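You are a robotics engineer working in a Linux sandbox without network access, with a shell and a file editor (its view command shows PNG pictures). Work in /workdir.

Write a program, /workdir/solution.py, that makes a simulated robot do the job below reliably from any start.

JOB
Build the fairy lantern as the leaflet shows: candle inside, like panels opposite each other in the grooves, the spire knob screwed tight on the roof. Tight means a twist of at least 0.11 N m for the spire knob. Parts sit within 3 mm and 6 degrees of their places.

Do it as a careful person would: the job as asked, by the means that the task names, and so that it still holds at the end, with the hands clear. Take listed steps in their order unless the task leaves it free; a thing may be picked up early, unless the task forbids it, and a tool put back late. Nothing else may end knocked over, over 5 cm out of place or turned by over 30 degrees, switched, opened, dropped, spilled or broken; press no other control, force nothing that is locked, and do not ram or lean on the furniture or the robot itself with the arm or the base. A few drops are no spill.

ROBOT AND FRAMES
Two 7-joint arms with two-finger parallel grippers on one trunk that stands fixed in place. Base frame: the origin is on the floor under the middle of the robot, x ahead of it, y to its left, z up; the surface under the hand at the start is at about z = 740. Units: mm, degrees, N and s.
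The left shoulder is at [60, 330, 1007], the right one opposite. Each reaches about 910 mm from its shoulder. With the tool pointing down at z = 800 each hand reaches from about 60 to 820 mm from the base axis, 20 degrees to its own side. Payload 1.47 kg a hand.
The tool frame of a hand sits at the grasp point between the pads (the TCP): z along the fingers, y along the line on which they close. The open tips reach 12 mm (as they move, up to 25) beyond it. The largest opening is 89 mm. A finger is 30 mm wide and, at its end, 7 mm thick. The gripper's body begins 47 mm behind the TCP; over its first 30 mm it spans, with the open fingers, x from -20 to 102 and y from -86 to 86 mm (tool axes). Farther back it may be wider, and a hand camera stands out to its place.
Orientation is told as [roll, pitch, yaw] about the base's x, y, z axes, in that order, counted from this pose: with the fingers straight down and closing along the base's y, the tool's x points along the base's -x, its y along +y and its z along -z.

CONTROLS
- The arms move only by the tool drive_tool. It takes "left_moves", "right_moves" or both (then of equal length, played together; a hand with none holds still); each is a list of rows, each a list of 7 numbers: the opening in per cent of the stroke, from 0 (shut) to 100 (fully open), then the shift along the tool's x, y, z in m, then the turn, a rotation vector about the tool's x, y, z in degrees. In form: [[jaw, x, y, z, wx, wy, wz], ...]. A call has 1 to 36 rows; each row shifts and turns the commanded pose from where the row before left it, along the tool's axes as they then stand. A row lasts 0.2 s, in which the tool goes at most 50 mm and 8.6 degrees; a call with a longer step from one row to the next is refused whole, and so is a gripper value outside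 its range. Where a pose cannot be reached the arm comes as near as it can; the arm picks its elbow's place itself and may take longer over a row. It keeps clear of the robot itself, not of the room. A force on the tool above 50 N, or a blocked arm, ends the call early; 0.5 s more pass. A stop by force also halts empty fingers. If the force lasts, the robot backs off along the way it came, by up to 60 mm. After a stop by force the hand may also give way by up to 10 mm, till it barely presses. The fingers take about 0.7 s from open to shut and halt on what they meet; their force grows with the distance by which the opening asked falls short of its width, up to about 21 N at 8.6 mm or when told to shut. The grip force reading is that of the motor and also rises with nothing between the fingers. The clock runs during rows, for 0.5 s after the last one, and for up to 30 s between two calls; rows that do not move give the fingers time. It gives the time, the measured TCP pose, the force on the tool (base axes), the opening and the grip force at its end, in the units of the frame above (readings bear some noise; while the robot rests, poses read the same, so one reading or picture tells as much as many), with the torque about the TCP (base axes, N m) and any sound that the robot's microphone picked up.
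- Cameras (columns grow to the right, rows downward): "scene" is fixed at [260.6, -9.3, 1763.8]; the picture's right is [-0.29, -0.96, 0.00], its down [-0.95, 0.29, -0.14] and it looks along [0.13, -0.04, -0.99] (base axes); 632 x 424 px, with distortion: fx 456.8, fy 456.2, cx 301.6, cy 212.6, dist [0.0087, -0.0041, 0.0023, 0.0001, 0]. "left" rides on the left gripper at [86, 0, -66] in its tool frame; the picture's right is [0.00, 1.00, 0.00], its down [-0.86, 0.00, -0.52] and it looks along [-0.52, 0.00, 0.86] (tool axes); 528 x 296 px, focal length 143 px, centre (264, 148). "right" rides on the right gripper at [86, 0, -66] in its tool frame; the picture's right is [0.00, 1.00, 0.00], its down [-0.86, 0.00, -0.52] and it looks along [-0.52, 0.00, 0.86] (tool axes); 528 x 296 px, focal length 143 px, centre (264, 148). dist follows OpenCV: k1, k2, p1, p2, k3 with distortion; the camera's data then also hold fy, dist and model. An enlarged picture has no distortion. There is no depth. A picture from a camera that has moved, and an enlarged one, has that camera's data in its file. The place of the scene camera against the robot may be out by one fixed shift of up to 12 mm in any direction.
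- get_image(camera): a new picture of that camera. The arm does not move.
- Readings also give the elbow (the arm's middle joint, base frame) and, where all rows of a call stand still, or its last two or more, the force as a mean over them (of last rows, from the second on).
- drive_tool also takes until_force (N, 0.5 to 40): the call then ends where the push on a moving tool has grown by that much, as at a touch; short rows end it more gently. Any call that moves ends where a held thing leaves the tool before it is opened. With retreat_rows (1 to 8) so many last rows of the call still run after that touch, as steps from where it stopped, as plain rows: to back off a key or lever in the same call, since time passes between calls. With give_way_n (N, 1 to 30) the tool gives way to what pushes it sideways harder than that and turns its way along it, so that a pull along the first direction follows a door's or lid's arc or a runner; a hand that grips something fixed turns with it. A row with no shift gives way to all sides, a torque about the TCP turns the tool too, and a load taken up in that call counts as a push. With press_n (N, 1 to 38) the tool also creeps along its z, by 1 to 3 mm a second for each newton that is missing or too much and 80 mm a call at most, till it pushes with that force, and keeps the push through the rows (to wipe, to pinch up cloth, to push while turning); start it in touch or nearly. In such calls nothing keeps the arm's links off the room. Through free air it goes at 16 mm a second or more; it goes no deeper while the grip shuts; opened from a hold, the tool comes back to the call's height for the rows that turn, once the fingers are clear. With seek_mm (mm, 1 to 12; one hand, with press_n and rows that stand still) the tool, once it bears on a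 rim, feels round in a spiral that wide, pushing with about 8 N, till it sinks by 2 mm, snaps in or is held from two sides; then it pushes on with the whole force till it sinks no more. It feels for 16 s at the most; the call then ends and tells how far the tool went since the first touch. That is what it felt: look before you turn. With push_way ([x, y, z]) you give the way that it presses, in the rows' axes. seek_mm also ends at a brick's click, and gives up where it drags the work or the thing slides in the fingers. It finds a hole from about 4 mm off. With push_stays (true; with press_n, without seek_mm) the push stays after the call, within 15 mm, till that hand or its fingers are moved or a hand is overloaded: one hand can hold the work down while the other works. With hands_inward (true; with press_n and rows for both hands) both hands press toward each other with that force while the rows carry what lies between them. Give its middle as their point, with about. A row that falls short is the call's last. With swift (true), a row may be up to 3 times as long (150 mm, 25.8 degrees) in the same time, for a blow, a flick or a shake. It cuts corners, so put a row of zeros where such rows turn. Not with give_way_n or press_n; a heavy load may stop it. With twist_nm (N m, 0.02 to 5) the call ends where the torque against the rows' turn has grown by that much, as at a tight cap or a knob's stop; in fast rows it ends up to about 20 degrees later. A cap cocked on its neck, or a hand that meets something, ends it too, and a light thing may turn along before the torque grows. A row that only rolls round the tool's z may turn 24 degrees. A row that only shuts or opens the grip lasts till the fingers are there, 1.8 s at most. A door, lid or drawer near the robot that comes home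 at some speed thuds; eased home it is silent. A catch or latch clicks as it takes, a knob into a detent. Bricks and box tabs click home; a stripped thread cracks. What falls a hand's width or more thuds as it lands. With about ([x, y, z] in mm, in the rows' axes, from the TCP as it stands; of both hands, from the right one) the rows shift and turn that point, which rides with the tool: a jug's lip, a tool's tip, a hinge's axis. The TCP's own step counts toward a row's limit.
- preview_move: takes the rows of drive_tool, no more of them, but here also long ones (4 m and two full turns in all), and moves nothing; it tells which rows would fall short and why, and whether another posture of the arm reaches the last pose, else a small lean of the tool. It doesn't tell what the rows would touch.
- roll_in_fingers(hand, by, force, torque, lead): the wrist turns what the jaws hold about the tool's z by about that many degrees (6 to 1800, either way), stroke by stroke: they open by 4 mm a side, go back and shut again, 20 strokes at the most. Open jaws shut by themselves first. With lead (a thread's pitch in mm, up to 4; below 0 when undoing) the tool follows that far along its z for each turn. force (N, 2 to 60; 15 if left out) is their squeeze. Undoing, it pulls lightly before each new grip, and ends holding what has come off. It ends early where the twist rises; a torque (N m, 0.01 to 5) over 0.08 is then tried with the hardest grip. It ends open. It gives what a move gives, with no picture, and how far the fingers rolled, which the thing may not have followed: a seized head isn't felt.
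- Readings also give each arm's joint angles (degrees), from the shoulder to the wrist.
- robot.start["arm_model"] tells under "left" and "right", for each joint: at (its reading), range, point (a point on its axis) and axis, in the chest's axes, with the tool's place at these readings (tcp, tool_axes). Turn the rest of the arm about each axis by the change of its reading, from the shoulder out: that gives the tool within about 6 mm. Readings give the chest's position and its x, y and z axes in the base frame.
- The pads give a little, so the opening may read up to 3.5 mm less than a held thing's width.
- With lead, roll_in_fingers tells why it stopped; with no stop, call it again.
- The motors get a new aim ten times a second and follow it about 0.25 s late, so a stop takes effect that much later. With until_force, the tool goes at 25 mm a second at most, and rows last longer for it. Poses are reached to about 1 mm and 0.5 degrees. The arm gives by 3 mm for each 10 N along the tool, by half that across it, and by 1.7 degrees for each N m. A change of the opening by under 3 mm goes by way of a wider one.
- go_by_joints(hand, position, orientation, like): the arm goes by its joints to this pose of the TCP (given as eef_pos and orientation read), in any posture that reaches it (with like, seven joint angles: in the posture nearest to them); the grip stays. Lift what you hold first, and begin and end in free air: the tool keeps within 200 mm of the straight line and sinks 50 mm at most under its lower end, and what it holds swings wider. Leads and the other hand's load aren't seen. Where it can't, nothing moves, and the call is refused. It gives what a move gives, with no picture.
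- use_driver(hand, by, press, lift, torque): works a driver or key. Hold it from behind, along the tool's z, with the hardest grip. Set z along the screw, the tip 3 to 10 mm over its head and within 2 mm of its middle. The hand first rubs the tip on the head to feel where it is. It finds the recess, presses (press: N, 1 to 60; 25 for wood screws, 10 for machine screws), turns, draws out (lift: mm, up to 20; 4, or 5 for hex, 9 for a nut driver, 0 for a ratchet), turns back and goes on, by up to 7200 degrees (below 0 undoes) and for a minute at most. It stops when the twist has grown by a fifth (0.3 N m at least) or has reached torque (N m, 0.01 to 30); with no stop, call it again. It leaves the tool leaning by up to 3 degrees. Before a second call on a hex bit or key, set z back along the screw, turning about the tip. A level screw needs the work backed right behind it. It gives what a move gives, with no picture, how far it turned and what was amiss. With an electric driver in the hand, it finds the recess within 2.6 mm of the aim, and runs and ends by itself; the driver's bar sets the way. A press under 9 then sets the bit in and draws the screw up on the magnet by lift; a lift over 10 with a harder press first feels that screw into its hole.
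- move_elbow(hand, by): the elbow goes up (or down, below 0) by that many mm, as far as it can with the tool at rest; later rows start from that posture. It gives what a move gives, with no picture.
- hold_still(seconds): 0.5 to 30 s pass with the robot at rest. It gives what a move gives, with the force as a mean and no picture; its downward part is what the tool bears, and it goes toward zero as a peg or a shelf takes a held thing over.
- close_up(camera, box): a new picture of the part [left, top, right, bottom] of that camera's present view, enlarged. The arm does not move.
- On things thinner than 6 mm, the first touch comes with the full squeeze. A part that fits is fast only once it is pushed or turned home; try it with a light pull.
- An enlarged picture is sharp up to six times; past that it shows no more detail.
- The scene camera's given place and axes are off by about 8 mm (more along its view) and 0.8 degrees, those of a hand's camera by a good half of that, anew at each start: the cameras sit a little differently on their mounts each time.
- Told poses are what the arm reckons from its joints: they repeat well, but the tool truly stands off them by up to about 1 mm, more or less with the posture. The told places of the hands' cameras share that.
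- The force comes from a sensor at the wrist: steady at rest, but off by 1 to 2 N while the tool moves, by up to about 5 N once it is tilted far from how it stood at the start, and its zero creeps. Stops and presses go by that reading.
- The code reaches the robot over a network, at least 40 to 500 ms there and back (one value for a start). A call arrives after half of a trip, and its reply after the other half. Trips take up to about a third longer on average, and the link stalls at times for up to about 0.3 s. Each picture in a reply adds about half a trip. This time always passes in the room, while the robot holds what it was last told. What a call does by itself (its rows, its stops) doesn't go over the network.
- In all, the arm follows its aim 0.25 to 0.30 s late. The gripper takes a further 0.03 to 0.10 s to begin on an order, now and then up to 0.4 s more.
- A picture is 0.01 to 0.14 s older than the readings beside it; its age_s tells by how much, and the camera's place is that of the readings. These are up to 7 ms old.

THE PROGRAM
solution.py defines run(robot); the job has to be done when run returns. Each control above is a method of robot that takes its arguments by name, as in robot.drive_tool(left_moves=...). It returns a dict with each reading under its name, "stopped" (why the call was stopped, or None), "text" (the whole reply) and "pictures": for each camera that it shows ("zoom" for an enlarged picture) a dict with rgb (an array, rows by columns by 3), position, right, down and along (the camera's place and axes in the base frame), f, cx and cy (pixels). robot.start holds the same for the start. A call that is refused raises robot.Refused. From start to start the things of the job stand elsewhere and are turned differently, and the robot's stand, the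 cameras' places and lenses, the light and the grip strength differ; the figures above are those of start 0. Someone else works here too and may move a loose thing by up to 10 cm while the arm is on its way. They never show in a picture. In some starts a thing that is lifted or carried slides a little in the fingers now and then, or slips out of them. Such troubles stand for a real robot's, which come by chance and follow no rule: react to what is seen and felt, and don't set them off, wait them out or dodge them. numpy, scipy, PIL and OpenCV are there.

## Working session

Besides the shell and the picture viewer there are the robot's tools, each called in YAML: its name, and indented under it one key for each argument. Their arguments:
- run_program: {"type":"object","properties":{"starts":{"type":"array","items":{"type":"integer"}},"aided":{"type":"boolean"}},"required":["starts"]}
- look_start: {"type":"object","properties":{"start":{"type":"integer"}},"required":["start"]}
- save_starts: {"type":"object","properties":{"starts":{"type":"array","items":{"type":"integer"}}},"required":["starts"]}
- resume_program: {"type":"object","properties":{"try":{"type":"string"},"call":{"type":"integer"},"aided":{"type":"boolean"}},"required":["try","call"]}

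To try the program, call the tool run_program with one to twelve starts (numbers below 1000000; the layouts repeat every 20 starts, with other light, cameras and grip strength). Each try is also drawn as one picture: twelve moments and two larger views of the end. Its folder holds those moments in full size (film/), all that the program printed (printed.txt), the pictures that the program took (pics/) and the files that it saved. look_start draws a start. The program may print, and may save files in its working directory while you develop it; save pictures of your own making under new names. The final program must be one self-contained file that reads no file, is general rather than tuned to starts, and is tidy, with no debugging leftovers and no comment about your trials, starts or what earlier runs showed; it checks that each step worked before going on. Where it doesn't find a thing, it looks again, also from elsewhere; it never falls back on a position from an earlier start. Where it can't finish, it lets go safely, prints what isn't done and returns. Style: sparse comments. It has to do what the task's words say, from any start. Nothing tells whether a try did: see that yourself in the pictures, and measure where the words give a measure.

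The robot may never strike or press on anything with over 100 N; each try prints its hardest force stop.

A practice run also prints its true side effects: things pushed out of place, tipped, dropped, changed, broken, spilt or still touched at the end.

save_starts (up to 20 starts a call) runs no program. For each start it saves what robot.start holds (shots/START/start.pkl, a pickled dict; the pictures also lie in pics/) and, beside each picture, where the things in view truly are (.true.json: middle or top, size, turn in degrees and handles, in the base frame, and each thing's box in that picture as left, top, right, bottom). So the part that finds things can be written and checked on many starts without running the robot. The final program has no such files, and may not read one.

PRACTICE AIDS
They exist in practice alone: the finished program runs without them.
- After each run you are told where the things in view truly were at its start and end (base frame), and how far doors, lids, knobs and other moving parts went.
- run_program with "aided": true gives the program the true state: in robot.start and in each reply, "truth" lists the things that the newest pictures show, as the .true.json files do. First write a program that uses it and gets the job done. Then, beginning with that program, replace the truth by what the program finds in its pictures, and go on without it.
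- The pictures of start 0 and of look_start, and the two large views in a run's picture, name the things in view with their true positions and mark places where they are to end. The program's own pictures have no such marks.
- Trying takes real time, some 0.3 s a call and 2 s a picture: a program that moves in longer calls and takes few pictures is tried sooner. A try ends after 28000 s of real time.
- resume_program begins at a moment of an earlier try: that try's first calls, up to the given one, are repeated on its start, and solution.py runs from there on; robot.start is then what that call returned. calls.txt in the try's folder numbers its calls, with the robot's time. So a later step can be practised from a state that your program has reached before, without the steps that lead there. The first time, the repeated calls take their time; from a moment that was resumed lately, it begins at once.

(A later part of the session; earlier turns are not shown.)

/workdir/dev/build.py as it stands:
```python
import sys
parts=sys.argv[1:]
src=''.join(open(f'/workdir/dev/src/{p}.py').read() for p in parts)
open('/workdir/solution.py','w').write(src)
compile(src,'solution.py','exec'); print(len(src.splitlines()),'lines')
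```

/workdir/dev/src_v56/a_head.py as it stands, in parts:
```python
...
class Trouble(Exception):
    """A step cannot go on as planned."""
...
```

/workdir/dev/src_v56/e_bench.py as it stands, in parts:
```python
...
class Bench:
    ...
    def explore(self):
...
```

View /tmp/m1.png

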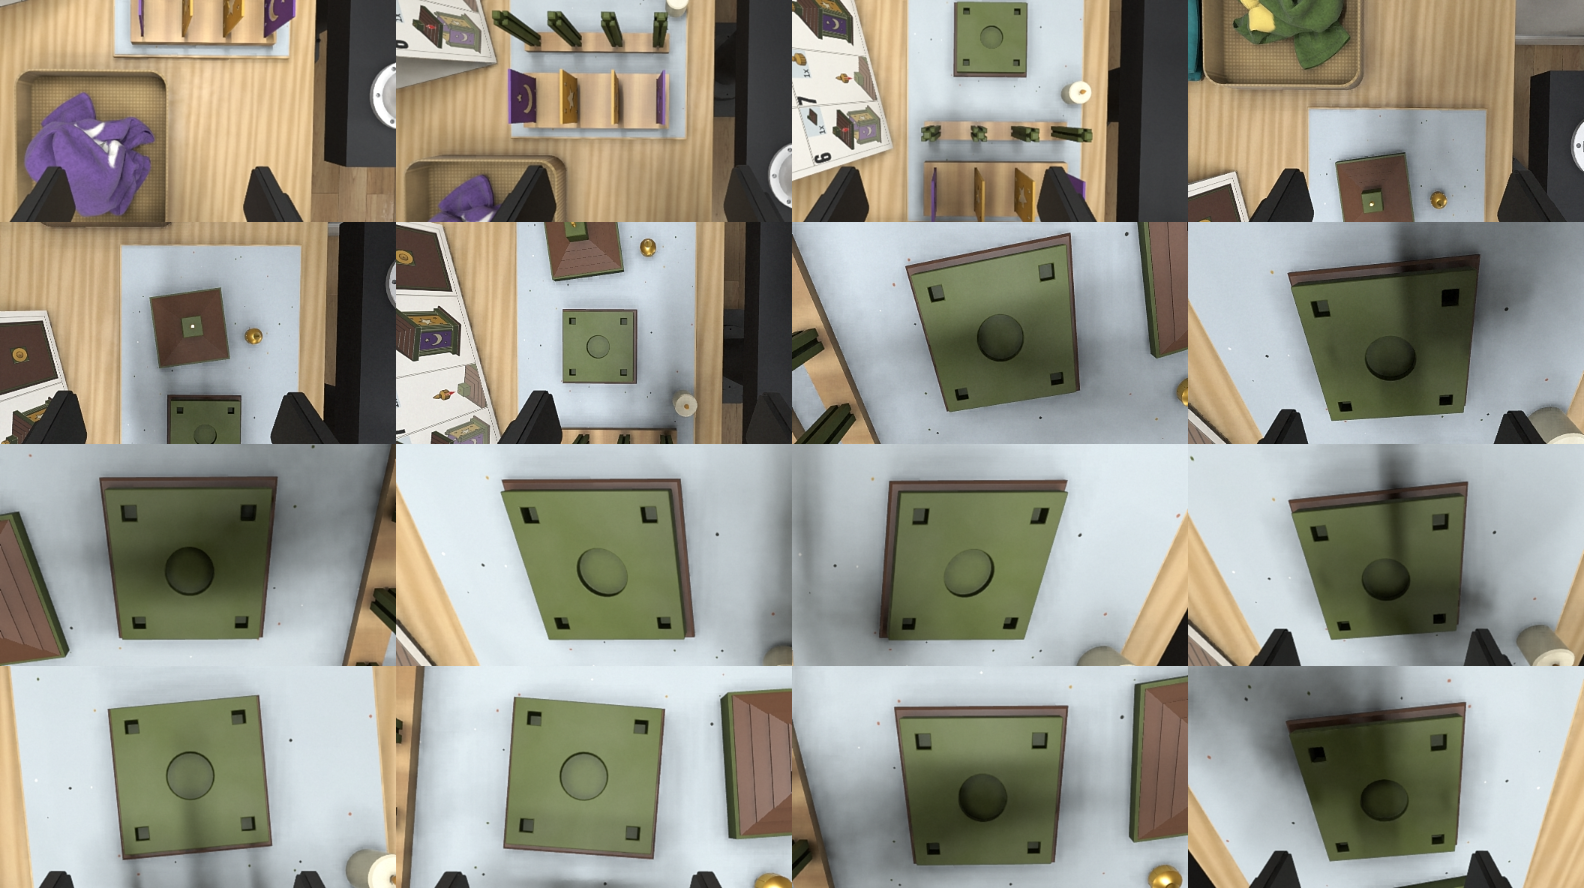

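```bash
cd /workdir; ls; ls dev; cat dev/mk.sh; cat dev/off2.py; cat dev/src/z_debug*
```

```text
dev
dump.py
dump.txt
dump2.py
pics
runs
shots
solution.py
start0
aim.py
bad.txt
bias.py
build.py
cal1.py
cal2.py
cont.txt
drop.txt
ed.py
lat.py
leans.py
lg.sh
lib0.py
mk.sh
mont.py
mounts.py
off.py
off2.py
rect.py
rev.py
slips.py
src
src_v14
src_v19
src_v21
src_v30
src_v37
src_v40
src_v45
src_v52
src_v54
src_v55
src_v56
stock.py
summ.py
cd /workdir; python3 dev/build.py a_head b_shapes c_vision d_arm e_bench f_job $@
"""offline helpers for job runs"""
import pickle,sys,time,json,glob
for f in ('a_head','b_shapes','c_vision','d_arm','e_bench','f_job'):
    exec(compile(open(f'/workdir/dev/src/{f}.py').read(),f,'exec'))
np.set_printoptions(precision=1,suppress=True,linewidth=170)
BYNAME={k.name:k for k in (BASE,POST,MOON,STAR,CANDLE,KNOB,ROOF)}
class FA: pass
def views(run):
    V=[]
    for i,v in enumerate(pickle.load(open(f'/workdir/runs/{run}/views.pkl','rb'))):
        a=FA(); a.side=v['side']; a.tool=v['tool']; a.opening=v['opening']; a.mount=v['mount']; a.balance=v['balance']; a.hold=v['hold']
        pic=dict(v['pic']); pic['rgb']=cv2.imdecode(pic['png'],1)
        w=View(a,pic); w.tag=v['tag']; w.raw=pic['rgb']; w.truth=v['truth'] or []; w.idx=i
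        w.parts=[(BYNAME[n],T,placed,held) for n,T,placed,held in v['parts']]; V.append(w)
    return V
def truth_of(view,kind,near):
    c=[t for t in view.truth if kind.name.split()[0] in t['name'] and 'centre' in t]
    return min(c,key=lambda t:norm(np.array(t['centre'])-near)) if c else None
def overlay(view,items,s=2,crop=True,others=(),sunk=0):
    im=cv2.resize(view.raw,None,fx=s,fy=s,interpolation=cv2.INTER_CUBIC); P=[]
    for kind,T in items:
        e=Edges(kind,T,view,0.6,[o for o in others if o[1] is not T],sunk); sure,_=e.match(np.zeros(len(e.point)))
        for p,o,q in zip((view.project(e.point)+.5)*s-.5,e.outer,sure):
            c=((0,255,255) if o else (60,120,255)) if q>.5 else ((255,0,0) if o else (255,0,255))
            cv2.circle(im,(int(round(p[0]*16)),int(round(p[1]*16))),10,c,-1,cv2.LINE_AA,4); P.append(p)
    if crop and P:
        P=np.array(P); a=np.maximum(P.min(0)-25,0).astype(int); b=(P.max(0)+25).astype(int); im=im[a[1]:b[1],a[0]:b[0]]
    return im
def sheet(ims,out='/tmp/m1.png',width=1600):
    rows=[[]];x=0
    for i in ims:
        if x+i.shape[1]>width and rows[-1]: rows.append([]);x=0
        rows[-1].append(i);x+=i.shape[1]+2
    H=sum(max(i.shape[0] for i in r)+2 for r in rows); W=max(sum(i.shape[1]+2 for i in r) for r in rows)
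    M=np.zeros((H,W,3),np.uint8);y=0
    for r in rows:
        x=0
        for i in r: M[y:y+i.shape[0],x:x+i.shape[1]]=i; x+=i.shape[1]+2
        y+=max(i.shape[0] for i in r)+2
    cv2.imwrite(out,M[...,::-1])
class FakeRobot:
    def __init__(s,n=0): s.start=pickle.load(open(f'/workdir/shots/{n}/start.pkl','rb'))
def job_from(run, idx=-1):
    V=views(run); n=int(run.split('start')[1])%20; J=Job(FakeRobot(n))
    J.parts=[Part(k,T) for k,T,placed,held in V[idx].parts]; J.base=J.parts[0]; J.board_z=J.base.pose[2,3]
    for v in V[:6]:
        w=[u for u in V if u.arm.side==v.arm.side][-1]; v.arm.mount=w.arm.mount; v.arm.balance=w.arm.balance
    J.board=find_board(V[:6],J.base.pose); J.fixtures.append(J.board)
    for p,(k,T,pl,h) in zip(J.parts,V[idx].parts):
        if pl: p.place=min(STEPS[k],key=lambda q:norm((J.base.pose@q)[:3,3]-T[:3,3]))
    first=[v for v in V if len(v.parts)>3]
    if first:
        keep=J.parts; J.parts=[Part(k,T) for k,T,pl,h in first[0].parts]; J.fixtures+=J.racks(); J.parts=keep
    return J,V


# ================================================================ DEBUG TAIL
import pickle, time, traceback, sys
np.set_printoptions(precision=1, suppress=True, linewidth=200)
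LOG = []; DATA = []; STATE = dict(t=0, calls=0, truth=[], tag='', job=None)
def log(*a):
    LOG.append(f"[{STATE['calls']:3d} {STATE['t']:5.0f}] " + ' '.join(str(x) for x in a))
class Spy:
    def __init__(s, r): s._r = r; s.start = r.start; s.Refused = r.Refused
    def __getattr__(s, name):
        f = getattr(s._r, name)
        def g(**k):
            STATE['calls'] += 1
            try: r = f(**k)
            except s._r.Refused as e:
                log('REFUSED', name, str(e)[:300]); raise
            STATE['t'] = r.get('t', STATE['t'])
            if r.get('truth') is not None and r.get('pictures'): STATE['truth'] = r['truth']
            if r.get('stopped') and not any(w in r['stopped'] for w in ('as much as was asked', 'it sank and bears', 'torque grew')): log('STOP', name, r['stopped'][:200])
            snd = [l for l in r['text'].split('\n') if 'sound' in l.lower() or 'heard' in l.lower()]
            if snd: log('SOUND', snd)
            return r
        return g
_rd = Arm.read
def _read(s, reply):
    if s.side + '_wrist_force' in reply: s.force = np.array(reply[s.side + '_wrist_force'], float)
    return _rd(s, reply)
Arm.read = _read
_vi = View.__init__
def _init(s, arm, pic):
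    _vi(s, arm, pic); s.idx = len(DATA); s.truth = STATE['truth']
    j = STATE['job']; j.others()
    DATA.append(dict(side=arm.side, tool=arm.tool, pic={k: pic[k] for k in ('f', 'cx', 'cy')} | dict(png=cv2.imencode('.png', pic['rgb'])[1]), opening=arm.opening, tag=STATE['tag'],
                     mount=arm.mount.copy(), balance=arm.balance.copy(), truth=STATE['truth'], hold=arm.hold if arm.load else None,
                     parts=[(p.kind.name, p.pose.copy(), p.place is not None, p is arm.load) for p in j.parts]))
View.__init__ = _init
def vs_truth(kind, T):
    c = carry(T, kind.middle); best = None
    for t in STATE['truth'] or []:
        if kind.name.split()[0] in t['name'] and 'centre' in t:
            d = c - t['centre']
            if best is None or norm(d) < norm(best[0]): best = (d, t)
    return '' if best is None else f"| est-true {best[0]} tilt {best[1]['tilt']} yaw {best[1]['yaw']}"
def desc(kind, T): return f"{carry(T, kind.middle)} lean {lean(T):.1f} yaw {heading(T[:3, 0]):.1f} {vs_truth(kind, T)}"
def tooldesc(a): return f"{a.side} tcp {a.tool[:3, 3]} yaw {yaw_and_tip(a.tool)[0]:.0f} tip {yaw_and_tip(a.tool)[1][:2]} w {a.opening} F {a.force} Mz {a.moment[2]} J {a.joints.round().astype(int)}"
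def wrap_method(cls, name, after=None, tag=False):
    f = getattr(cls, name)
    def g(s, *a, **k):
        old = STATE['tag']
        if tag: STATE['tag'] = name
        c0 = time.process_time()
        try: r = f(s, *a, **k)
        except Trouble as e:
            if not getattr(e, 'logged', 0): log('TROUBLE in', name, ':', e); e.logged = 1
            raise
        finally: STATE['tag'] = old
        if after:
            m = after(s, r, *a, **k)
            if m: log(name, m, f'cpu {time.process_time() - c0:.1f}' if time.process_time() - c0 > 3 else '')
        return r
    setattr(cls, name, g)
def fitlog(f, kind, views):
    log('   fit', kind.name, 'views', [v.idx for v in views], 'sc', f'{f.score:.2f}', np.round(f.scores * 100).astype(int), f'seen {f.seen:.0f} moved', f.moved, desc(kind, f.pose))
DEPTH = [0]
_fi = Fit.__init__
def _finit(s, kind, guess, views, *a, **k):
    _fi(s, kind, guess, views, *a, **k)
    if not DEPTH[0] and not (k.get('frame') is not None) and STATE['tag'] != 'review': fitlog(s, kind, views)
Fit.__init__ = _finit
_bf = best_fit
def best_fit(kind, guesses, views, *a, **k):
    DEPTH[0] += 1
    try: f = _bf(kind, guesses, views, *a, **k)
    finally: DEPTH[0] -= 1
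    if len(views) < 5 and STATE['tag'] not in ('take_stock', 'review', 'find_again'): fitlog(f, kind, views)
    return f
wrap_method(Job, 'plan', lambda s, p, *a: p.arm and f"{p.part.kind.name} cost {p.cost:.1f} {p.arm.side} at {p.part.middle} pitch {round(angle_between(p.grasp[:3, 2], -Z) * (1 if p.grasp[2, 0] > -1e-6 else -1))} w {p.grip.width:.0f}{'' if p.direct else ' relay'} -> {p.place[:3, 3]}")
wrap_method(Job, 'take_stock', lambda s, r, *a: ''.join(f"\n      {p.kind.name} {p.middle} lean {lean(p.pose):.0f}" for p in s.parts), True)
wrap_method(Job, 'calibrate', lambda s, r, arm, *a: f"{arm.side} {(inv(MOUNT) @ arm.mount)[:3, 3]} {rotvec(inv(MOUNT) @ arm.mount)} bal {arm.balance.round(2).tolist()}", True)
wrap_method(Job, 'seize', lambda s, r, arm, *a: tooldesc(arm), True)
wrap_method(Job, 'fetch', None, True)
wrap_method(Job, 'hand_over', lambda s, r, arm: 'done', True)
wrap_method(Job, 'put', lambda s, r, arm, place: f"dz {(arm.tool @ arm.hold)[2, 3] - (s.base.pose @ place)[2, 3]:.1f} " + tooldesc(arm), True)
wrap_method(Job, 'inspect', lambda s, r, arm, part, place: 'ok', True)
wrap_method(Job, 'find_again', lambda s, r, part, *a: desc(part.kind, part.pose), True)
wrap_method(Job, 'look_over', lambda s, r: 'ok')
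for n in ('review', 'examine', 'survey', 'screw', 'set_down', 'cross'): wrap_method(Job, n, None, n != 'cross')
wrap_method(Job, 'track_load', lambda s, r, arm, *a, **k: f'slid {arm.load.pose[2, 3] - (arm.tool @ arm.hold)[2, 3]:.1f} ' + desc(arm.load.kind, arm.tool @ arm.hold))
wrap_method(Job, 'twist', lambda s, r, arm: f'{r:.2f} ' + tooldesc(arm))
_mv = Arm.move
def _move(s, *goals, **k):
    r = _mv(s, *goals, **k)
    if not r and s.off(goals[-1]) > 8: log('MISSED', goals[-1][:3, 3], f'yaw {yaw_and_tip(goals[-1])[0]:.0f}', tooldesc(s))
    return r
Arm.move = _move
_dr = Arm.drive
def _drive(s, rows, **o):
    r = _dr(s, rows, **o)
    if (o and STATE['tag'] != 'seize') or (o and r): log('   drive', len(rows), {k: v for k, v in o.items() if k != 'push_way'}, 'STOPPED' if r else '', tooldesc(s))
    return r
Arm.drive = _drive
_ji = Job.__init__
def _jinit(s, robot): STATE['job'] = s; _ji(s, robot)
Job.__init__ = _jinit
_run = run
def run(robot):
    try: _run(Spy(robot))
    except Exception:
        log(traceback.format_exc()); print(traceback.format_exc()[-700:])
    print(f"t {STATE['t']:.0f} calls {STATE['calls']} cpu {time.process_time():.0f}")
    open('log.txt', 'w').write('\n'.join(LOG) + '\n')
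    pickle.dump(DATA, open('views.pkl', 'wb'))
```

```bash
cd /workdir; cat dev/src/e_bench*
```

```text
# ---------------------------------------------------------------- the bench

HIGH = 1090.0
BENCH = (120, 780, -600, 560)
STATIONS = {"left": ((500, 380), (350, 230), (500, 80)), "right": ((430, -370), (500, -220), (360, -70))}
STATION_SHIFTS = ((0, 0), (80, 50), (-60, -50), (70, -60), (-40, 70))
NUMBERS = {ROOF: 1, POST: 4, MOON: 2, STAR: 2, KNOB: 1, CANDLE: 1}
RACK_DEPTH = {POST: 11.0, MOON: 17.0, STAR: 17.0}
ON_LONG_EDGE = pose((0, MOON.height / 2, MOON.height - MOON.corners[:, 1].max()), rot(X * 90))
SURE, FOUND, LIKELY, GLIMPSED = 0.72, 0.5, 0.4, 0.3
NEVER = 1000.0


class Part:
    """A part where it was last seen, with its place on the base once it is built in and where it was picked up."""

    def __init__(self, kind, T):
        self.kind, self.pose, self.place, self.origins = kind, T, None, []

    @property
    def middle(self):
        return carry(self.pose, self.kind.middle)

    @property
    def corners(self):
        return carry(self.pose, self.kind.corners)


def gap(a, A, b, B):
    """About the distance between two placed shapes."""
    rough = norm(carry(A, a.middle) - carry(B, b.middle)) - a.radius - b.radius
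    if rough > 60:
        return rough
    between = inv(A) @ B
    return min(a.distance(carry(between, b.point)).min(), b.distance(carry(inv(between), a.point)).min())


def turns(kind):
    """The turns that leave a part as it is."""
    round_z = [pose(R=rot(Z * angle)) for angle in range(0, 360, kind.symmetry or 30)]
    return round_z + [kind.flip @ turn for turn in round_z if kind is POST]


def leeway(kind):
    """Extra room under a carried part: a panel may slide far down in the fingers."""
    return 28 * (kind in PANELS)


def resting(kind, R, z):
    return pose(Z * (z - (kind.corners @ R[2]).min()), R)


def right_way_up(kind, T, views):
    """A post is the same either way up; a fallen panel shows which is its foot by its cut-outs."""
    def solid(S):
        points = carry(S, kind.cutouts)
        return sum(sample(view.map(kind.colours), view.project(points)).sum() for view in views)

    if kind is POST:
        return min(T, T @ kind.flip, key=lean)
    return min(T, T @ kind.flip, key=solid) if len(kind.cutouts) and lean(T) > 30 else T


def turned_over(kind, T, tilt, count):
    """An upright pose tilted in `count` directions about the part's body."""
    body = carry(T, kind.rough.middle)
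    return [twisted(T, np.r_[0, 0, 0, rot(Z * 360 * k / count) @ X * tilt], body) for k in range(count)]


class Bench:
    """Knows what stands where, and takes the arms about between it."""

    def __init__(self, robot):
        self.robot, self.arms = robot, [Arm(robot, "left"), Arm(robot, "right")]
        self.base, self.parts, self.board, self.board_z = None, [], None, TABLE_Z + BOARD_THICKNESS
        self.mirages, self.shifts = [], itertools.cycle(np.array(STATION_SHIFTS))
        feet = [arm.linkage.points[0, :2] for arm in self.arms] + [(-40, 0)]
        self.fixtures = [(COLUMN, pose((*foot, TABLE_Z))) for foot in feet]

    def partner(self, arm):
        return self.arms[arm is self.arms[0]]

    def others(self, *but):
        for arm in self.arms:
            if arm.load:
                arm.load.pose = arm.tool @ arm.hold
        for part in self.parts:
            if part.place is not None:
                part.pose = self.base.pose @ part.place
        return [(part.kind, part.pose) for part in self.parts if part not in but]

    def setting(self, kind, part, T):
        """What hides a loose part at a pose, and what moves with it, as options of a fit."""
        built = [other for other in self.parts if other.place is not None and kind is BASE]
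        return dict(others=self.others(part, *built), riders=[(other.kind, other.place) for other in built],
                    sunk=RACK_DEPTH.get(kind, 0) * (lean(T) < 45))

    # ------------------------------------------------------------ moving

    def cost(self, arm, T, opening, but=None):
        """How awkward a tool pose is: near a joint's limit, an obstacle or the other arm, or behind the board."""
        hand = (fingers(round(opening)), HAND)
        corners = carry(T, np.vstack([piece.corners for piece in hand]))
        if corners[:, 2].min() < TABLE_Z:
            return NEVER
        gaps = [min(gap(piece, T, shape, S) for piece in hand)
                for shape, S in self.others(but, arm.load) + self.fixtures]
        gaps = np.array(gaps + [corners[:, 2].min() - TABLE_Z])
        margin = arm.linkage.posture(T)[1] if gaps.min() > 0 else 0
        if margin < 5:
            return NEVER
        other = self.partner(arm)
        parked = np.linspace(other.linkage.points[0], self.parking(other)[:3, 3], 12)
        room = norm((carry(T, [(0, 0, 0), (0, 0, -250)])[:, None] - parked)[..., :2]).min()
        outward = norm((T @ arm.mount)[:2, 3] - self.base.pose[:2, 3]) - norm(T[:2, 3] - self.base.pose[:2, 3])
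        across = -arm.outward * arm.linkage.bearing(T) - 55
        back = carry(self.board[1], self.board[0].corners)[:, 0].max() if self.board else BENCH[1]
        behind = (corners[:, 0] - back - 0.3 * (corners[:, 2] - TABLE_Z)).max()
        excess = np.maximum(0, [(45 - margin) / 6, (200 - room) / 3.5, across / 6, behind / 8])
        return 20 * np.exp(-gaps / 8).sum() + excess @ excess + 0.04 * outward

    def clear_heights(self, arm, way, floor, reach):
        """For each pose, the height at which the hand and its load pass over what stands within reach of them."""
        carried = [fingers(round(arm.width) if arm.load else 0).point, HAND.point]
        if arm.load:
            carried.append(carry(arm.hold, arm.load.kind.point[::5]))
        points = np.array([carry(at_height(T, 0), np.vstack(carried)) for T in way])
        top = np.full(points.shape[:2], floor)
        self.others()
        for part in self.parts:
            if part is not arm.load:
                may_move = part.place is None and part.kind not in (BASE, *RACK_DEPTH)
                radius = norm((part.corners - part.middle)[:, :2]).max() + max(reach, 110 * may_move)
                near = norm((points - part.middle)[..., :2]) < radius
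                top[near] = np.maximum(top[near], part.corners[:, 2].max())
        return (top - points[..., 2]).max(1) + 25

    def low_way(self, arm, way):
        """Carries a load no higher than it has to go."""
        all_known = len(self.parts) > sum(NUMBERS.values())
        heights = self.clear_heights(arm, way, self.board_z + (20 if all_known else POST.height), 30)
        heights = maximum_filter1d(heights, 3) + leeway(arm.load.kind)
        heights[[0, -1]] = np.maximum(heights[[0, -1]], (way[0][2, 3], way[-1][2, 3]))
        heights = np.minimum(np.maximum.accumulate(heights), np.maximum.accumulate(heights[::-1])[::-1])
        return list(map(at_height, way, heights))

    def travel(self, arm, goal):
        """Up, across and down, with the other arm out of the way."""
        if not self.partner(arm).parked:
            self.park(self.partner(arm))
        self.cross(arm, goal)

    def cross(self, arm, goal):
        """Goes straight, or by joints where that keeps the elbow from wandering."""
        def way():
            return [arm.aim] + arm.line(arm.aim, goal, arm.joints, 25)[0]

        def above(T, room=0):
            return at_height(T, max(T[2, 3], clear + room))

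        arm.parked, clear = False, self.clear_heights(arm, way(), TABLE_Z + 100, 200).max()
        joints, margin = arm.linkage.posture(above(goal, 50))
        far = not arm.load and margin > 10 and np.abs(joints - arm.joints).max() > 70
        for by_joints in (far, not far):
            try:
                if by_joints:
                    if arm.aim[2, 3] < clear + 49:
                        arm.move(above(arm.aim, 50))
                    arm.swing(above(goal, 50))
                    stopped = arm.move(goal, rest=2)
                elif arm.load:
                    stopped = arm.move(*self.low_way(arm, way()), goal, rest=2, step=30)
                else:
                    stopped = arm.move(above(arm.aim), above(goal), goal, rest=2, step=45)
            except self.robot.Refused:
                continue
            self.check_grip(arm)
            if not stopped and arm.off(goal) < 8:
                return
            arm.aim = arm.tool
        raise OutOfReach(f"the {arm.side} arm does not reach its goal")

    def check_grip(self, arm):
        if arm.load and arm.opening < max(arm.jaw + 1.2, arm.width - 6):
            self.others()
            part, arm.load = arm.load, None
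            raise Lost(part, "slipped out of the fingers")

    def parking(self, arm):
        if arm.outward > 0:
            return pose((430, 620, HIGH), tool_axes(180))
        return pose((520, min(-340, self.base.pose[1, 3] - 430) if self.base else -340, HIGH), tool_axes(180))

    def park(self, arm):
        self.cross(arm, self.parking(arm))
        arm.parked = True

    def wake(self):
        for arm in self.arms:
            arm.move(at_height(arm.tool, HIGH))
            arm.swing(self.parking(arm))
            arm.parked = True

    # ------------------------------------------------------------ looking

    def pictures(self, arm, viewpoints, points, margin=20.0):
        """Yields a view of the points from each viewpoint that the arm gets to."""
        if not arm.load:
            arm.jaw = STROKE
        for T in viewpoints:
            if arm.linkage.posture(T)[1] >= 5:
                with contextlib.suppress(OutOfReach):
                    self.travel(arm, T)
                    yield arm.look(points, margin)

    def survey(self):
        """Pictures of the whole bench from above, each time from elsewhere."""
        shift = next(self.shifts)
        return [view for arm in self.arms for x, y in STATIONS[arm.side] + shift
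                for view in self.pictures(arm, [arm.aiming_at(np.array([x, y, TABLE_Z]), 430, 90, 30)],
                                          prism([(330, 200, TABLE_Z)], (450, y - 20)), 0)]

    def look_round(self, arm, part, points, count=2, distance=270.0):
        """Views of the points from viewpoints that show a part from different sides."""
        options, others = [], self.others(part, arm.load)
        outline = carry(part.pose, part.kind.rough.point)
        for yaw, pitch in itertools.product(range(15, 360, 30), (0, 30, -15)):
            T = arm.aiming_at(part.middle, distance, yaw, pitch)
            eye, hidden = (T @ arm.mount)[:3, 3], np.zeros(len(outline), bool)
            for shape, S in others:
                hidden |= shape.blocks(carry(inv(S), eye), carry(inv(S), outline))
            turn = abs(wrap(yaw - yaw_and_tip(arm.aim)[0]))
            cost = self.cost(arm, T, STROKE) + 20 * hidden.mean() + 0.01 * turn + 12 * bool(pitch)
            options.append((cost, eye - part.middle, T))
        chosen = []
        for cost, side, T in sorted(options, key=lambda option: option[0]):
            if cost < NEVER and all(angle_between(side, earlier) > 28 for earlier, _ in chosen):
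                chosen.append((side, T))
        views = list(itertools.islice(self.pictures(arm, [T for _, T in chosen[:count + 2]], points), count))
        if not views:
            raise Trouble(f"a {part.kind.name} cannot be seen from near")
        return views

    def rests(self, kind, fallen):
        """The poses in which a loose part may rest, apart from where."""
        levels = [self.board_z + 2 * (kind in RACK_DEPTH)] + [TABLE_Z] * (kind.symmetry == 0)
        if kind.symmetry == 0:
            attitudes = [np.eye(3)] + [rot(Z * yaw) @ rot(X * 90) for yaw in range(0, 360, 60)]
        else:
            attitudes = [rot(Z * yaw) for yaw in range(0, kind.symmetry, 30 if kind is POST else 10)]
        if fallen:
            levels = [TABLE_Z, self.board_z, self.board_z + 10, self.board_z + BASE.height]
            edges = {POST: [np.eye(3)], ROOF: [np.eye(3), rot(Z * 45)]}.get(kind, [np.eye(3), rot(X * 90)])
            attitudes += [rot(Z * yaw) @ rot(Y * tilt) @ edge for edge in edges if kind.symmetry
                          for tilt in (0, 20, 40, 60, 75, 90) for yaw in range(0, 360 if tilt < 90 else 180, 15)]
        return [resting(kind, R, z) for R in attitudes for z in levels]

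    def recognise(self, kind, guess, views, but=None):
        """The best fit of a loose part near a guess, which may have it turned wrongly."""
        views = [view for view in views if view.shows(carry(guess, kind.rough.corners)).mean() > 0.4] or views
        options, others = self.setting(kind, but, guess), []
        freedom = [10, 10, 10, 15, 15, 15] if lean(guess) > 8 else [10, 10, 5, 4, 4, 15]
        if kind.symmetry == 0:
            upright = pose(carry(guess, kind.rough.middle) - kind.rough.middle)
            others = [upright, *turned_over(kind, upright, 35, 6), *turned_over(kind, upright, 90, 10)]
            freedom = [10, 10, 10, 20, 20, 20]
        elif kind is POST:
            others = [guess @ pose(R=rot(Z * yaw)) for yaw in (22, 45, 68)]
        fit = best_fit(kind, [guess], views, freedom, **options)
        if but and kind in PANELS and lean(fit.pose) < 45 and fit.pose[2, 3] < self.board_z - 3:
            on_side = self.recognise(kind, fit.pose @ ON_LONG_EDGE, views, but)
            if on_side.score > fit.score - 0.1:
                return on_side
        if others and fit.score < SURE:
            fit = best_fit(kind, [fit.pose, *others], views, freedom, **options)
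        fit.pose = right_way_up(kind, fit.pose, views)
        return fit

    def spot(self, kind, views, count, region=BENCH, lost=None, guesses=()):
        """The poses of up to `count` parts of a kind that are not known yet, best first."""
        known, fallen = self.setting(kind, lost, np.eye(4))["others"], lost not in (None, self.base)

        def is_new(T):
            return all(shape.distance(carry(inv(S) @ T, [kind.rough.middle]))[0] > (8 if shape is kind else 1.5)
                       for shape, S in known)

        def trust(fit):
            doubts = sum(norm(carry(fit.pose, kind.middle) - spot) < 20 for spot in self.mirages)
            return fit.score - 0.15 * (doubts + (len(fit.scores) == 1))

        candidates = [T for _, T in search(kind, views, self.rests(kind, fallen), region, known) if is_new(T)]
        fits = [self.recognise(kind, T, views, lost) for T in [*guesses, *candidates[:count + 6 + 3 * fallen]]]
        least = LIKELY if region is BENCH else FOUND
        ranked = sorted(((trust(fit), fit.pose) for fit in fits if trust(fit) > least and is_new(fit.pose)),
                        key=lambda entry: -entry[0])
        return [T for _, T in apart(ranked, kind, 15)[:count]]

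    def take_stock(self, views):
        for kind, number in NUMBERS.items():
            missing = number - sum(part.kind is kind for part in self.parts)
            if missing:
                self.parts += [Part(kind, T) for T in self.spot(kind, views, missing)]

    def examine(self, arm, part):
        """Measures a loose part from near; returns the views."""
        views = self.look_round(arm, part, part.corners)
        fit = self.recognise(part.kind, part.pose, views, part)
        if fit.score < FOUND or fit.scores.min() < 0.45 * fit.score:
            self.mirages.append(part.middle)
            raise Lost(part, "is not where it was")
        part.pose = fit.pose
        return views

    def find_again(self, part, guesses=()):
        """Looks round where a part was, then over the whole bench."""
        (x, y), before = part.middle[:2], part.pose
        arm = min(self.arms, key=lambda arm: abs(y - 0.8 * arm.linkage.points[0, 1]) + 400 * bool(arm.load))
        part.pose = pose((x, y, self.board_z), rot(Z * heading(before[:3, 0])))
        views = self.look_round(arm, part, prism([(150, 150, self.board_z + 20)], (x, y)), count=3, distance=330)
        found = self.spot(part.kind, views, 1, (x - 190, x + 190, y - 190, y + 190), part, guesses)
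        found = found or self.spot(part.kind, self.survey(), 1, lost=part)
        if not found:
            self.mirages.clear()
            raise Lost(part, "is nowhere to be seen")
        part.pose = found[0]
        if part is self.base:
            part.pose = max((found[0] @ turn for turn in turns(BASE)), key=lambda T: T[:3, 0] @ before[:3, 0])

    # ------------------------------------------------------------ getting to know the bench

    def explore(self):
        self.wake()
        for _ in range(2):
            views = self.survey()
            for arm in self.arms:
                arm.balance = board_balance([view for view in views if view.arm is arm])
            found = self.spot(BASE, views, 1)
            if found:
                break
        else:
            raise Trouble("the base is nowhere to be seen")
        self.base = Part(BASE, found[0])
        self.parts.append(self.base)
        for arm in self.arms[::-1]:
            self.calibrate(arm)
        self.board_z = self.base.pose[2, 3]
        self.take_stock(views)
        self.board = find_board(views, self.base.pose)
        self.fixtures.append(self.board)
        self.fixtures += self.racks()

    def racks(self):
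        """The racks of the posts and of the panels, as blocks round the feet of what stands in them."""
        feet = collections.defaultdict(list)
        for part in self.parts:
            if part.kind in RACK_DEPTH and lean(part.pose) < 15:
                depth, half = RACK_DEPTH[part.kind], part.kind.corners.max(0) + 10
                foot = pose((*part.pose[:2, 3], self.board_z), rot(Z * heading(part.pose[:3, 0])))
                feet[depth].append(carry(foot, prism([(max(half[0], 19), half[1], z) for z in (-5, depth)])))
        return [(Shape([np.vstack(corners)], spacing=8), np.eye(4)) for corners in feet.values()]

    def calibrate(self, arm):
        """Finds how the camera sits on the hand, from views of the base at many turns of the wrist."""
        for _ in range(3):
            top, viewpoints = carry(self.base.pose, Z * BASE.height), []
            for turn, pitch, distance, aside in ((45, 0, 220, 0), (135, 0, 200, 110), (135, 0, 200, -110),
                                                 (130, 0, 85, 0), (130, 30, 140, 0), (230, 30, 140, 0),
                                                 (225, 0, 220, 0), (310, 0, 85, 0)):
                R = tool_axes(arm.linkage.bearing(pose(top)) + arm.outward * turn, pitch)
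                viewpoints.append(pose(top + R @ (0, aside, -distance), R))
            views = list(self.pictures(arm, viewpoints, self.base.corners))
            level = pose(self.base.pose[:3, 3], rot(Z * wrap(heading(self.base.pose[:3, 0]), 90)))
            arm.mount = MOUNT
            fit = Fit(BASE, level, views, [20, 20, 10, 0.1, 0.1, 10], spread=7, calibrate=True)
            if abs(fit.pose[2, 3] - self.board_z) < 4:
                arm.mount = MOUNT
                fit = Fit(BASE, at_height(fit.pose, self.board_z), views, [20, 20, 0.2, 0.1, 0.1, 10], spread=7,
                          calibrate=True)
            if fit.scores.min() > FOUND:
                self.base.pose = fit.pose
                return
            arm.mount = MOUNT
            self.find_again(self.base)
        raise Trouble(f"the {arm.side} camera does not show the base well")


def board_balance(views):
    """Channel gains that make the board grey: it is the bluest of the bright things."""
    pixels = np.vstack([view.rgb[::3, ::3].reshape(-1, 3) for view in views]) + 1
    pixels = pixels[pixels.max(1) < 250]
    pixels = pixels[pixels.min(1) > np.percentile(pixels.min(1), 60)]
    blueness = pixels[:, 2] / pixels[:, 0]
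    pixels = pixels[blueness > 0.96 * np.percentile(blueness, 90)]
    return np.median(pixels[:, 1:2] / pixels, axis=0)


def find_board(views, base):
    """The board as a box: the bright grey patch round the base."""
    step, z = 2.0, base[2, 3]
    grid = np.mgrid[BENCH[0]:BENCH[1]:step, BENCH[2]:BENCH[3]:step, z:z + 1].transpose(1, 2, 3, 0)[:, :, 0]
    votes = np.zeros(grid.shape[:2])
    for view in views:
        pixels = view.project(grid)
        inside = ((pixels > 0) & (pixels < view.size - 1)).all(-1)
        bright = sample(view.rgb[..., 2], pixels) > 0.55 * np.median(view.rgb[..., 0])
        votes += inside * bright * (sample(view.map(("grey",)), pixels) - 0.5)
    grey = cv2.morphologyEx((votes > 0.1).astype(np.uint8), cv2.MORPH_OPEN, np.ones((3, 3)))
    _, labels = cv2.connectedComponents(grey)
    near = labels[(norm(grid - base[:3, 3]) < 130) & (labels > 0)]
    patch = grid[labels == np.bincount(near, minlength=1).argmax()][:, :2]
    middle, size, angle = cv2.minAreaRect(patch.astype(np.float32))
    box = prism([(size[0] / 2 + 3, size[1] / 2 + 3, height) for height in (TABLE_Z - 5, z)])
    return Shape([box], spacing=4), pose((*middle, 0), rot(Z * angle))
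```

```bash
cd /workdir; cat dev/src/c_vision*
```

```text
# ---------------------------------------------------------------- vision

# Middle and spread of log(red / green) and log(blue / green), with the board as neutral.
COLOURS = {
    "green": (-0.02, -0.48, 0.045, 0.12),
    "purple": (0.39, 0.45, 0.10, 0.18),
    "amber": (0.32, -0.82, 0.06, 0.16),
    "tile": (0.35, -0.24, 0.04, 0.06),
    "cream": (0.10, -0.18, 0.025, 0.045),
    "brown": (0.20, -0.13, 0.035, 0.04),
    "wood": (0.21, -0.31, 0.03, 0.055),
    "grey": (0.01, -0.01, 0.03, 0.05),
}
LOOKALIKES = {POST: (POST, ROOF), MOON: (MOON,), STAR: (STAR, KNOB), KNOB: (STAR,)}


def sample(image, pixels):
    flat = pixels.reshape(-1, 2).astype(np.float32)
    grid = np.resize(flat, (len(flat) // 1024 + 1, 1024, 2))
    values = cv2.remap(image, grid, None, cv2.INTER_LINEAR, borderMode=cv2.BORDER_REPLICATE)
    return values.reshape(-1, *image.shape[2:])[:len(flat)].reshape(*pixels.shape[:-1], *image.shape[2:])


class View:
    """A hand camera's picture, placed by the tool's pose and the arm's present calibration."""

    def __init__(self, arm, picture):
        self.arm, self.tool, self.fingers = arm, arm.tool, fingers(round(arm.opening))
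        self.f, self.centre = picture["f"], np.array([picture["cx"], picture["cy"]]) - 0.5
        self.rgb = cv2.GaussianBlur(picture["rgb"].astype(np.float32), (0, 0), 0.7)
        self.size = np.array(self.rgb.shape[1::-1])
        self.maps = {}

    @property
    def pose(self):
        return self.tool @ self.arm.mount

    def project(self, points):
        seen = carry(inv(self.pose), points)
        return seen[..., :2] / np.maximum(seen[..., 2:], 1) * self.f + self.centre

    def shows(self, points, others=()):
        """Whether the points are in the picture and hidden neither by the fingers nor by the others."""
        pixels = self.project(points)
        clear = ((pixels > 3) & (pixels < self.size - 4)).all(-1)
        for shape, T in [(self.fingers, self.tool), *others]:
            clear[clear] = ~shape.blocks(carry(inv(T), self.pose[:3, 3]), carry(inv(T), points[clear]))
        return clear

    def chroma(self):
        logs = np.log(self.rgb * self.arm.balance.astype(np.float32) + 5)
        return logs[..., 0] - logs[..., 1], logs[..., 2] - logs[..., 1]

    def map(self, colours):
        """For each pixel, how likely it has one of the colours."""
        key = colours, tuple(self.arm.balance)
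        if key not in self.maps:
            u, v = self.chroma()
            likes = {name: (1 + (((u - a) / da) ** 2 + ((v - b) / db) ** 2) / 6) ** -4
                     for name, (a, b, da, db) in COLOURS.items()}
            likes["cream"] *= np.clip((self.rgb[..., 0] - 45) / 40, 0, 1) ** 2
            likes["glare"] = 5 * np.clip((self.rgb[..., 0] - 238) / 12, 0, 1) * np.clip((u - v - 0.03) / 0.04, 0, 1)
            self.maps[key] = sum(likes[name] for name in colours) / (sum(likes.values()) + 0.003)
        return self.maps[key]

    def signs(self, kind):
        """For each pixel, how much it looks like the kind. A post is told from the base by its dark grooves."""
        if kind is not POST:
            return self.map(kind.main_colours)
        size = 1 + 2 * int(np.ceil(3.5 * self.f / (self.pose[2, 3] - TABLE_Z)))
        closed = cv2.morphologyEx(self.rgb[..., 1], cv2.MORPH_CLOSE, np.ones((size, size)))
        dark = cv2.dilate((closed - self.rgb[..., 1]) / (closed + 8), np.ones((size, size)))
        return self.map(kind.main_colours) * np.clip(dark / 0.3 - 0.2, 0, 1)


class Edges:
    """A part's expected edges in a view, with the picture's edges found across each of them."""

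    def __init__(self, kind, T, view, spread, others, sunk):
        eye = carry(inv(T), view.pose[:3, 3])
        sight, across, faces = kind.edges_from(eye)
        keep = (faces == 1) | ((faces == 2) & kind.is_crease & (kind.is_mark | (spread < 1.5)))
        keep &= kind.point[:, 2] >= sunk
        near = kind.point + 0.1 * across - 0.6 * sight
        keep[keep] = ~kind.blocks(eye, near[keep])
        keep[keep] = view.shows(carry(T, near[keep]), others)
        point, across, sight = kind.point[keep], across[keep], sight[keep]
        self.view, self.point, self.across = view, carry(T, point), across @ T[:3, :3].T
        self.outer = ~kind.blocks(eye, point + across + 300 * sight) | kind.is_mark[keep]
        pixel = view.project(self.point)
        way = view.project(self.point + 0.1 * self.across) * 10 - pixel * 10
        scale = norm(way)[:, None]
        self.length = kind.length[keep] * norm(np.cross(kind.tangent[keep], sight))
        self.weight = self.length * np.where(self.outer, 1, 0.3) / (8 + 20 / scale[:, 0] ** 2)
        self.spread = np.maximum(spread, 0.7 / scale)
        step = np.maximum(self.spread / 3.5, 0.6 / scale)
        offsets = np.arange(-12, 13) * step

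        def along(image, at):
            return sample(image, pixel[:, None] + at[..., None] * way[:, None])

        profile = along(view.rgb, offsets)
        slope = norm(profile[:, 2:] - profile[:, :-2])
        before, here, after = slope[:, :-2], slope[:, 1:-1], slope[:, 2:]
        peak = (here > before) & (here >= after)
        self.offset = offsets[:, 2:-2] + step * peak * (after - before) / np.maximum(
            2 * (2 * here - before - after), 1e-6)
        contrast = here / (norm(profile[:, 2:-2]) + 40) * np.maximum(1, 1 / (step * scale))
        gap = np.maximum(1.2 * step, 2 / scale)
        inside = along(view.map(kind.colours), self.offset - gap)
        outside = along(view.map(kind.colours), self.offset + gap) * ~kind.is_mark[keep, None]
        self.merit = (peak * contrast ** 2 / (contrast ** 2 + 0.08 ** 2) * (0.03 + inside)
                      * (1 - 0.8 * outside * self.outer[:, None]))

    def match(self, moved):
        """How sure each sample is of an edge, and that edge's offset, once the samples have moved so far."""
        share = self.merit * np.exp(-0.5 * ((self.offset - moved[:, None]) / self.spread) ** 2)
        total = share.sum(1)
        return total / (total + 0.1), (share * self.offset).sum(1) / (total + 1e-9)

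    def slopes(self, frame):
        """How the samples move across their edges with a shift and a turn along the frame's axes."""
        arm, across = carry(inv(frame), self.point), self.across @ frame[:3, :3]
        return np.c_[across, np.radians(np.cross(arm, across))]


class Fit:
    """Fits a part's pose to the edges in some views.

    The pose may leave the guess by about `freedom` (mm and degrees, along the frame's axes); the search
    begins `begin` away from it. The lowest `sunk` mm of the part are taken as hidden. `riders` are the kinds
    and places of parts that move with it. With `calibrate`, the camera's mount is fitted too. `score` is the
    share of the outline that was found, `seen` its length.
    """

    def __init__(self, kind, guess, views, freedom, frame=None, others=(), sunk=0.0, riders=(),
                 begin=np.zeros(6), spread=5.0, calibrate=False):
        frame = guess @ pose(kind.middle) if frame is None else frame
        stiffness = np.r_[freedom, [5, 5, 5, 0.35, 0.35, 0.35] if calibrate else [1e-4] * 6] ** -2.0
        stiffness[5] *= 1 if kind.symmetry else 1e6
        state, mount = np.r_[begin, np.zeros(6)], views[0].arm.mount

        def placed():
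            return frame @ pose(state[:3], rot(state[3:6])) @ inv(frame) @ guess

        for spread in np.geomspace(spread, 0.35, 2 + round(2 * np.log(spread / 0.35))):
            group = [(kind, placed())] + [(rider, placed() @ place) for rider, place in riders]
            found = [Edges(*member, view, spread, [*others, *group[:k], *group[k + 1:]], sunk)
                     for view in views for k, member in enumerate(group)]
            slopes = [np.c_[e.slopes(frame @ pose(state[:3])), -e.slopes(e.view.pose)] for e in found]
            change = np.zeros(12)
            for _ in range(5):
                matrix, vector = np.diag(stiffness), -stiffness * state
                for edges, J in zip(found, slopes):
                    sure, offset = edges.match(J @ change)
                    weighted = J.T * (sure * edges.weight / max(1, spread) ** 2)
                    matrix, vector = matrix + weighted @ J, vector + weighted @ offset
                change = np.linalg.solve(matrix, vector)
            turn = rotvec(rot(change[3:6]) @ rot(state[3:6]))
            state += change
            state[3:6] = turn
            if calibrate:
                views[0].arm.mount = mount @ pose(state[6:9], rot(state[9:]))
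        self.guess, self.pose, self.moved = guess, placed(), state[:6]
        matched, outline = [], []
        for edges, J in zip(found, slopes):
            edges.spread = np.maximum(edges.spread, 0.6)
            matched.append(edges.match(J @ change)[0] @ (edges.length * edges.outer))
            outline.append(edges.length @ edges.outer)
        matched, outline = np.reshape([matched, outline], (2, len(views), -1)).sum(2)
        self.scores, self.seen = matched / (outline + 3), sum(outline)
        self.score = sum(matched) / (self.seen + 15)


KICKS = np.array([(1, 0, 0, 0, 1, 1), (0, 1, 0, -1, 0, -1), (0, 0, 1, 1, -1, 0)])


def best_fit(kind, guesses, views, freedom, **options):
    """The best fit from several guesses, shaken to get off edges that only look right."""
    best = max((Fit(kind, guess, views, freedom, **options) for guess in guesses), key=lambda fit: fit.score)
    options["spread"] = 1.4
    for kick in np.r_[KICKS, -KICKS] * np.minimum(freedom, 2.0):
        trial = Fit(kind, best.guess, views, freedom, begin=best.moved + kick, **options)
        if trial.score > best.score + 0.01:
            best = trial
    return best


def search(kind, views, rests, region, known):
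    """Likely poses of a part, best first, by the contrast of its colours across its rough outline.

    Each rest is a pose that the part may have, wherever it is in the region (x0, x1, y0, y1).
    Known parts that look alike are blanked out.
    """
    step = np.clip(kind.rough.radius / 8, 3.5, 8)
    grid = np.mgrid[region[0]:region[1]:step, region[2]:region[3]:step].reshape(2, -1).T
    maps = [view.signs(kind).copy() for view in views]
    for (other, T), (view, colour) in itertools.product(known, zip(views, maps)):
        if other in LOOKALIKES.get(kind, ()) and view.shows(carry(T, other.corners)).any():
            pixels = view.project(carry(T, other.corners)).round().astype(np.int32)
            cv2.fillConvexPoly(colour, cv2.convexHull(pixels), 0)
    nearby = [cv2.dilate(cv2.blur(m, (3, 3)), np.ones((int(2 * step),) * 2)) for m in maps]
    ranked = []
    for rest in rests:
        middles = np.c_[grid, np.full(len(grid), carry(rest, kind.rough.middle)[2])]
        shown = np.array([view.shows(middles) for view in views])
        hits = np.array([sample(m, view.project(middles)) for m, view in zip(nearby, views)])
        likely = (hits * shown).sum(0) > 0.45 * shown.sum(0)
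        origins, shown = middles[likely] - rest[:3, :3] @ kind.rough.middle, shown[:, likely]
        total = np.zeros(len(origins))
        for view, colour, here in zip(views, maps, shown):
            if here.any():
                eyes = (view.pose[:3, 3] - origins[here]) @ rest[:3, :3]
                sight, across, faces = kind.rough.edges_from(eyes[:, None])
                length = (faces == 1) * kind.rough.length * np.sqrt(1.001 - dot(sight, kind.rough.tangent) ** 2)
                which, edge = np.nonzero(length)
                point = origins[here][which] + kind.rough.point[edge] @ rest[:3, :3].T
                gap = 0.8 * step * across[which, edge] @ rest[:3, :3].T
                contrast = sample(colour, view.project(point - gap)) - sample(colour, view.project(point + gap))
                total[here] += np.bincount(which, contrast * length[which, edge]) / length.sum(1)
        total /= shown.sum(0) + 0.5
        ranked += [(total[i], pose(origins[i], rest[:3, :3])) for i in np.argsort(-total)[:150] if total[i] > 0.08]
    return apart(sorted(ranked, key=lambda entry: -entry[0]), kind, 22)


def apart(ranked, kind, distance):
    """The (score, pose) pairs that are not within that distance of an earlier one."""
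    kept = []
    for score, T in ranked:
        if all(norm(carry(T, kind.middle) - carry(other, kind.middle)) > distance for _, other in kept):
            kept.append((score, T))
    return kept
```

```bash
cd /workdir; cat > dev/src/z_explore.py <<'EOF'


# ================================================================ EXPLORE ONLY
def _only(s):
    s.explore()
    raise Trouble("explored")
EOF
tail -75 dev/src/f_job.py
```

```text
    def dropped_in(self, part):
        """Whether a part that was lost sits well in a place; it then stays there."""
        arm = min(self.arms, key=lambda arm: arm.parked)
        for place in () if part.kind in (BASE, KNOB) else self.vacant(part.kind):
            if misplacement(part.kind, part.pose, self.base.pose @ place)[0] < 5:
                with contextlib.suppress(Askew, Lost):
                    self.review(arm, self.inspect(arm, part, place), part)
        return part.place is not None

    def step(self, kind):
        holder = next((arm for arm in self.arms if arm.load), None)
        if not holder:
            if self.in_doubt:
                self.look_over()
            self.fetch(*self.next_move(kind))
        elif self.failures[holder, holder.load] > 2:
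            return self.set_down(holder)
        _, arm, part, _, _, place, direct = self.current
        if not direct and not (part.kind.symmetry and self.hand_over(arm)):
            self.failures[part] += RELAY
            return self.set_down(arm)
        arm = self.current.arm
        if part.kind is not kind:
            return self.set_down(arm)
        if not self.on_stud(part):
            self.put(arm, place)
        if kind is KNOB:
            self.screw(arm)
        else:
            self.let_go(arm)
        self.review(arm, self.inspect(arm, part, place), part)

    def build(self):
        self.explore()
        tries, lost = collections.Counter(), None
        while undone := self.undone():
            kind = undone[0]
            tries[kind] += 1
            if tries[kind] > len(STEPS[kind]) + 14:
                raise Trouble(f"a {kind.name} cannot be built in")
            try:
                if lost and not any(arm.load is lost for arm in self.arms):
                    self.find_again(lost, [self.base.pose @ place for place in STEPS.get(lost.kind, ())])
                found, lost = lost, None
                if not (found and self.dropped_in(found)):
                    self.step(kind)
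            except Trouble as trouble:
                print(f"Trying again: {trouble}.")
                lost, self.in_doubt = trouble.part if isinstance(trouble, Lost) else lost, True
                if self.current:
                    _, arm, part, grip, *_ = self.current
                    for key in (arm, part), (arm, part, grip):
                        self.failures[key] = 4 * self.failures[key] + 2

    def finish(self):
        for arm in self.arms:
            with contextlib.suppress(Trouble):
                if arm.load and self.on_stud(arm.load):
                    self.let_go(arm)
                elif arm.load:
                    self.set_down(arm)
            with contextlib.suppress(Trouble):
                if not arm.parked:
                    self.park(arm)


def run(robot):
    job = Job(robot)
    try:
        job.build()
        print("The lantern is built.")
    except (Trouble, robot.Refused) as trouble:
        undone = ", ".join(kind.name for kind in job.undone())
        print(f"Stopped, as {trouble}. Not done: {undone}.")
    job.finish()
```

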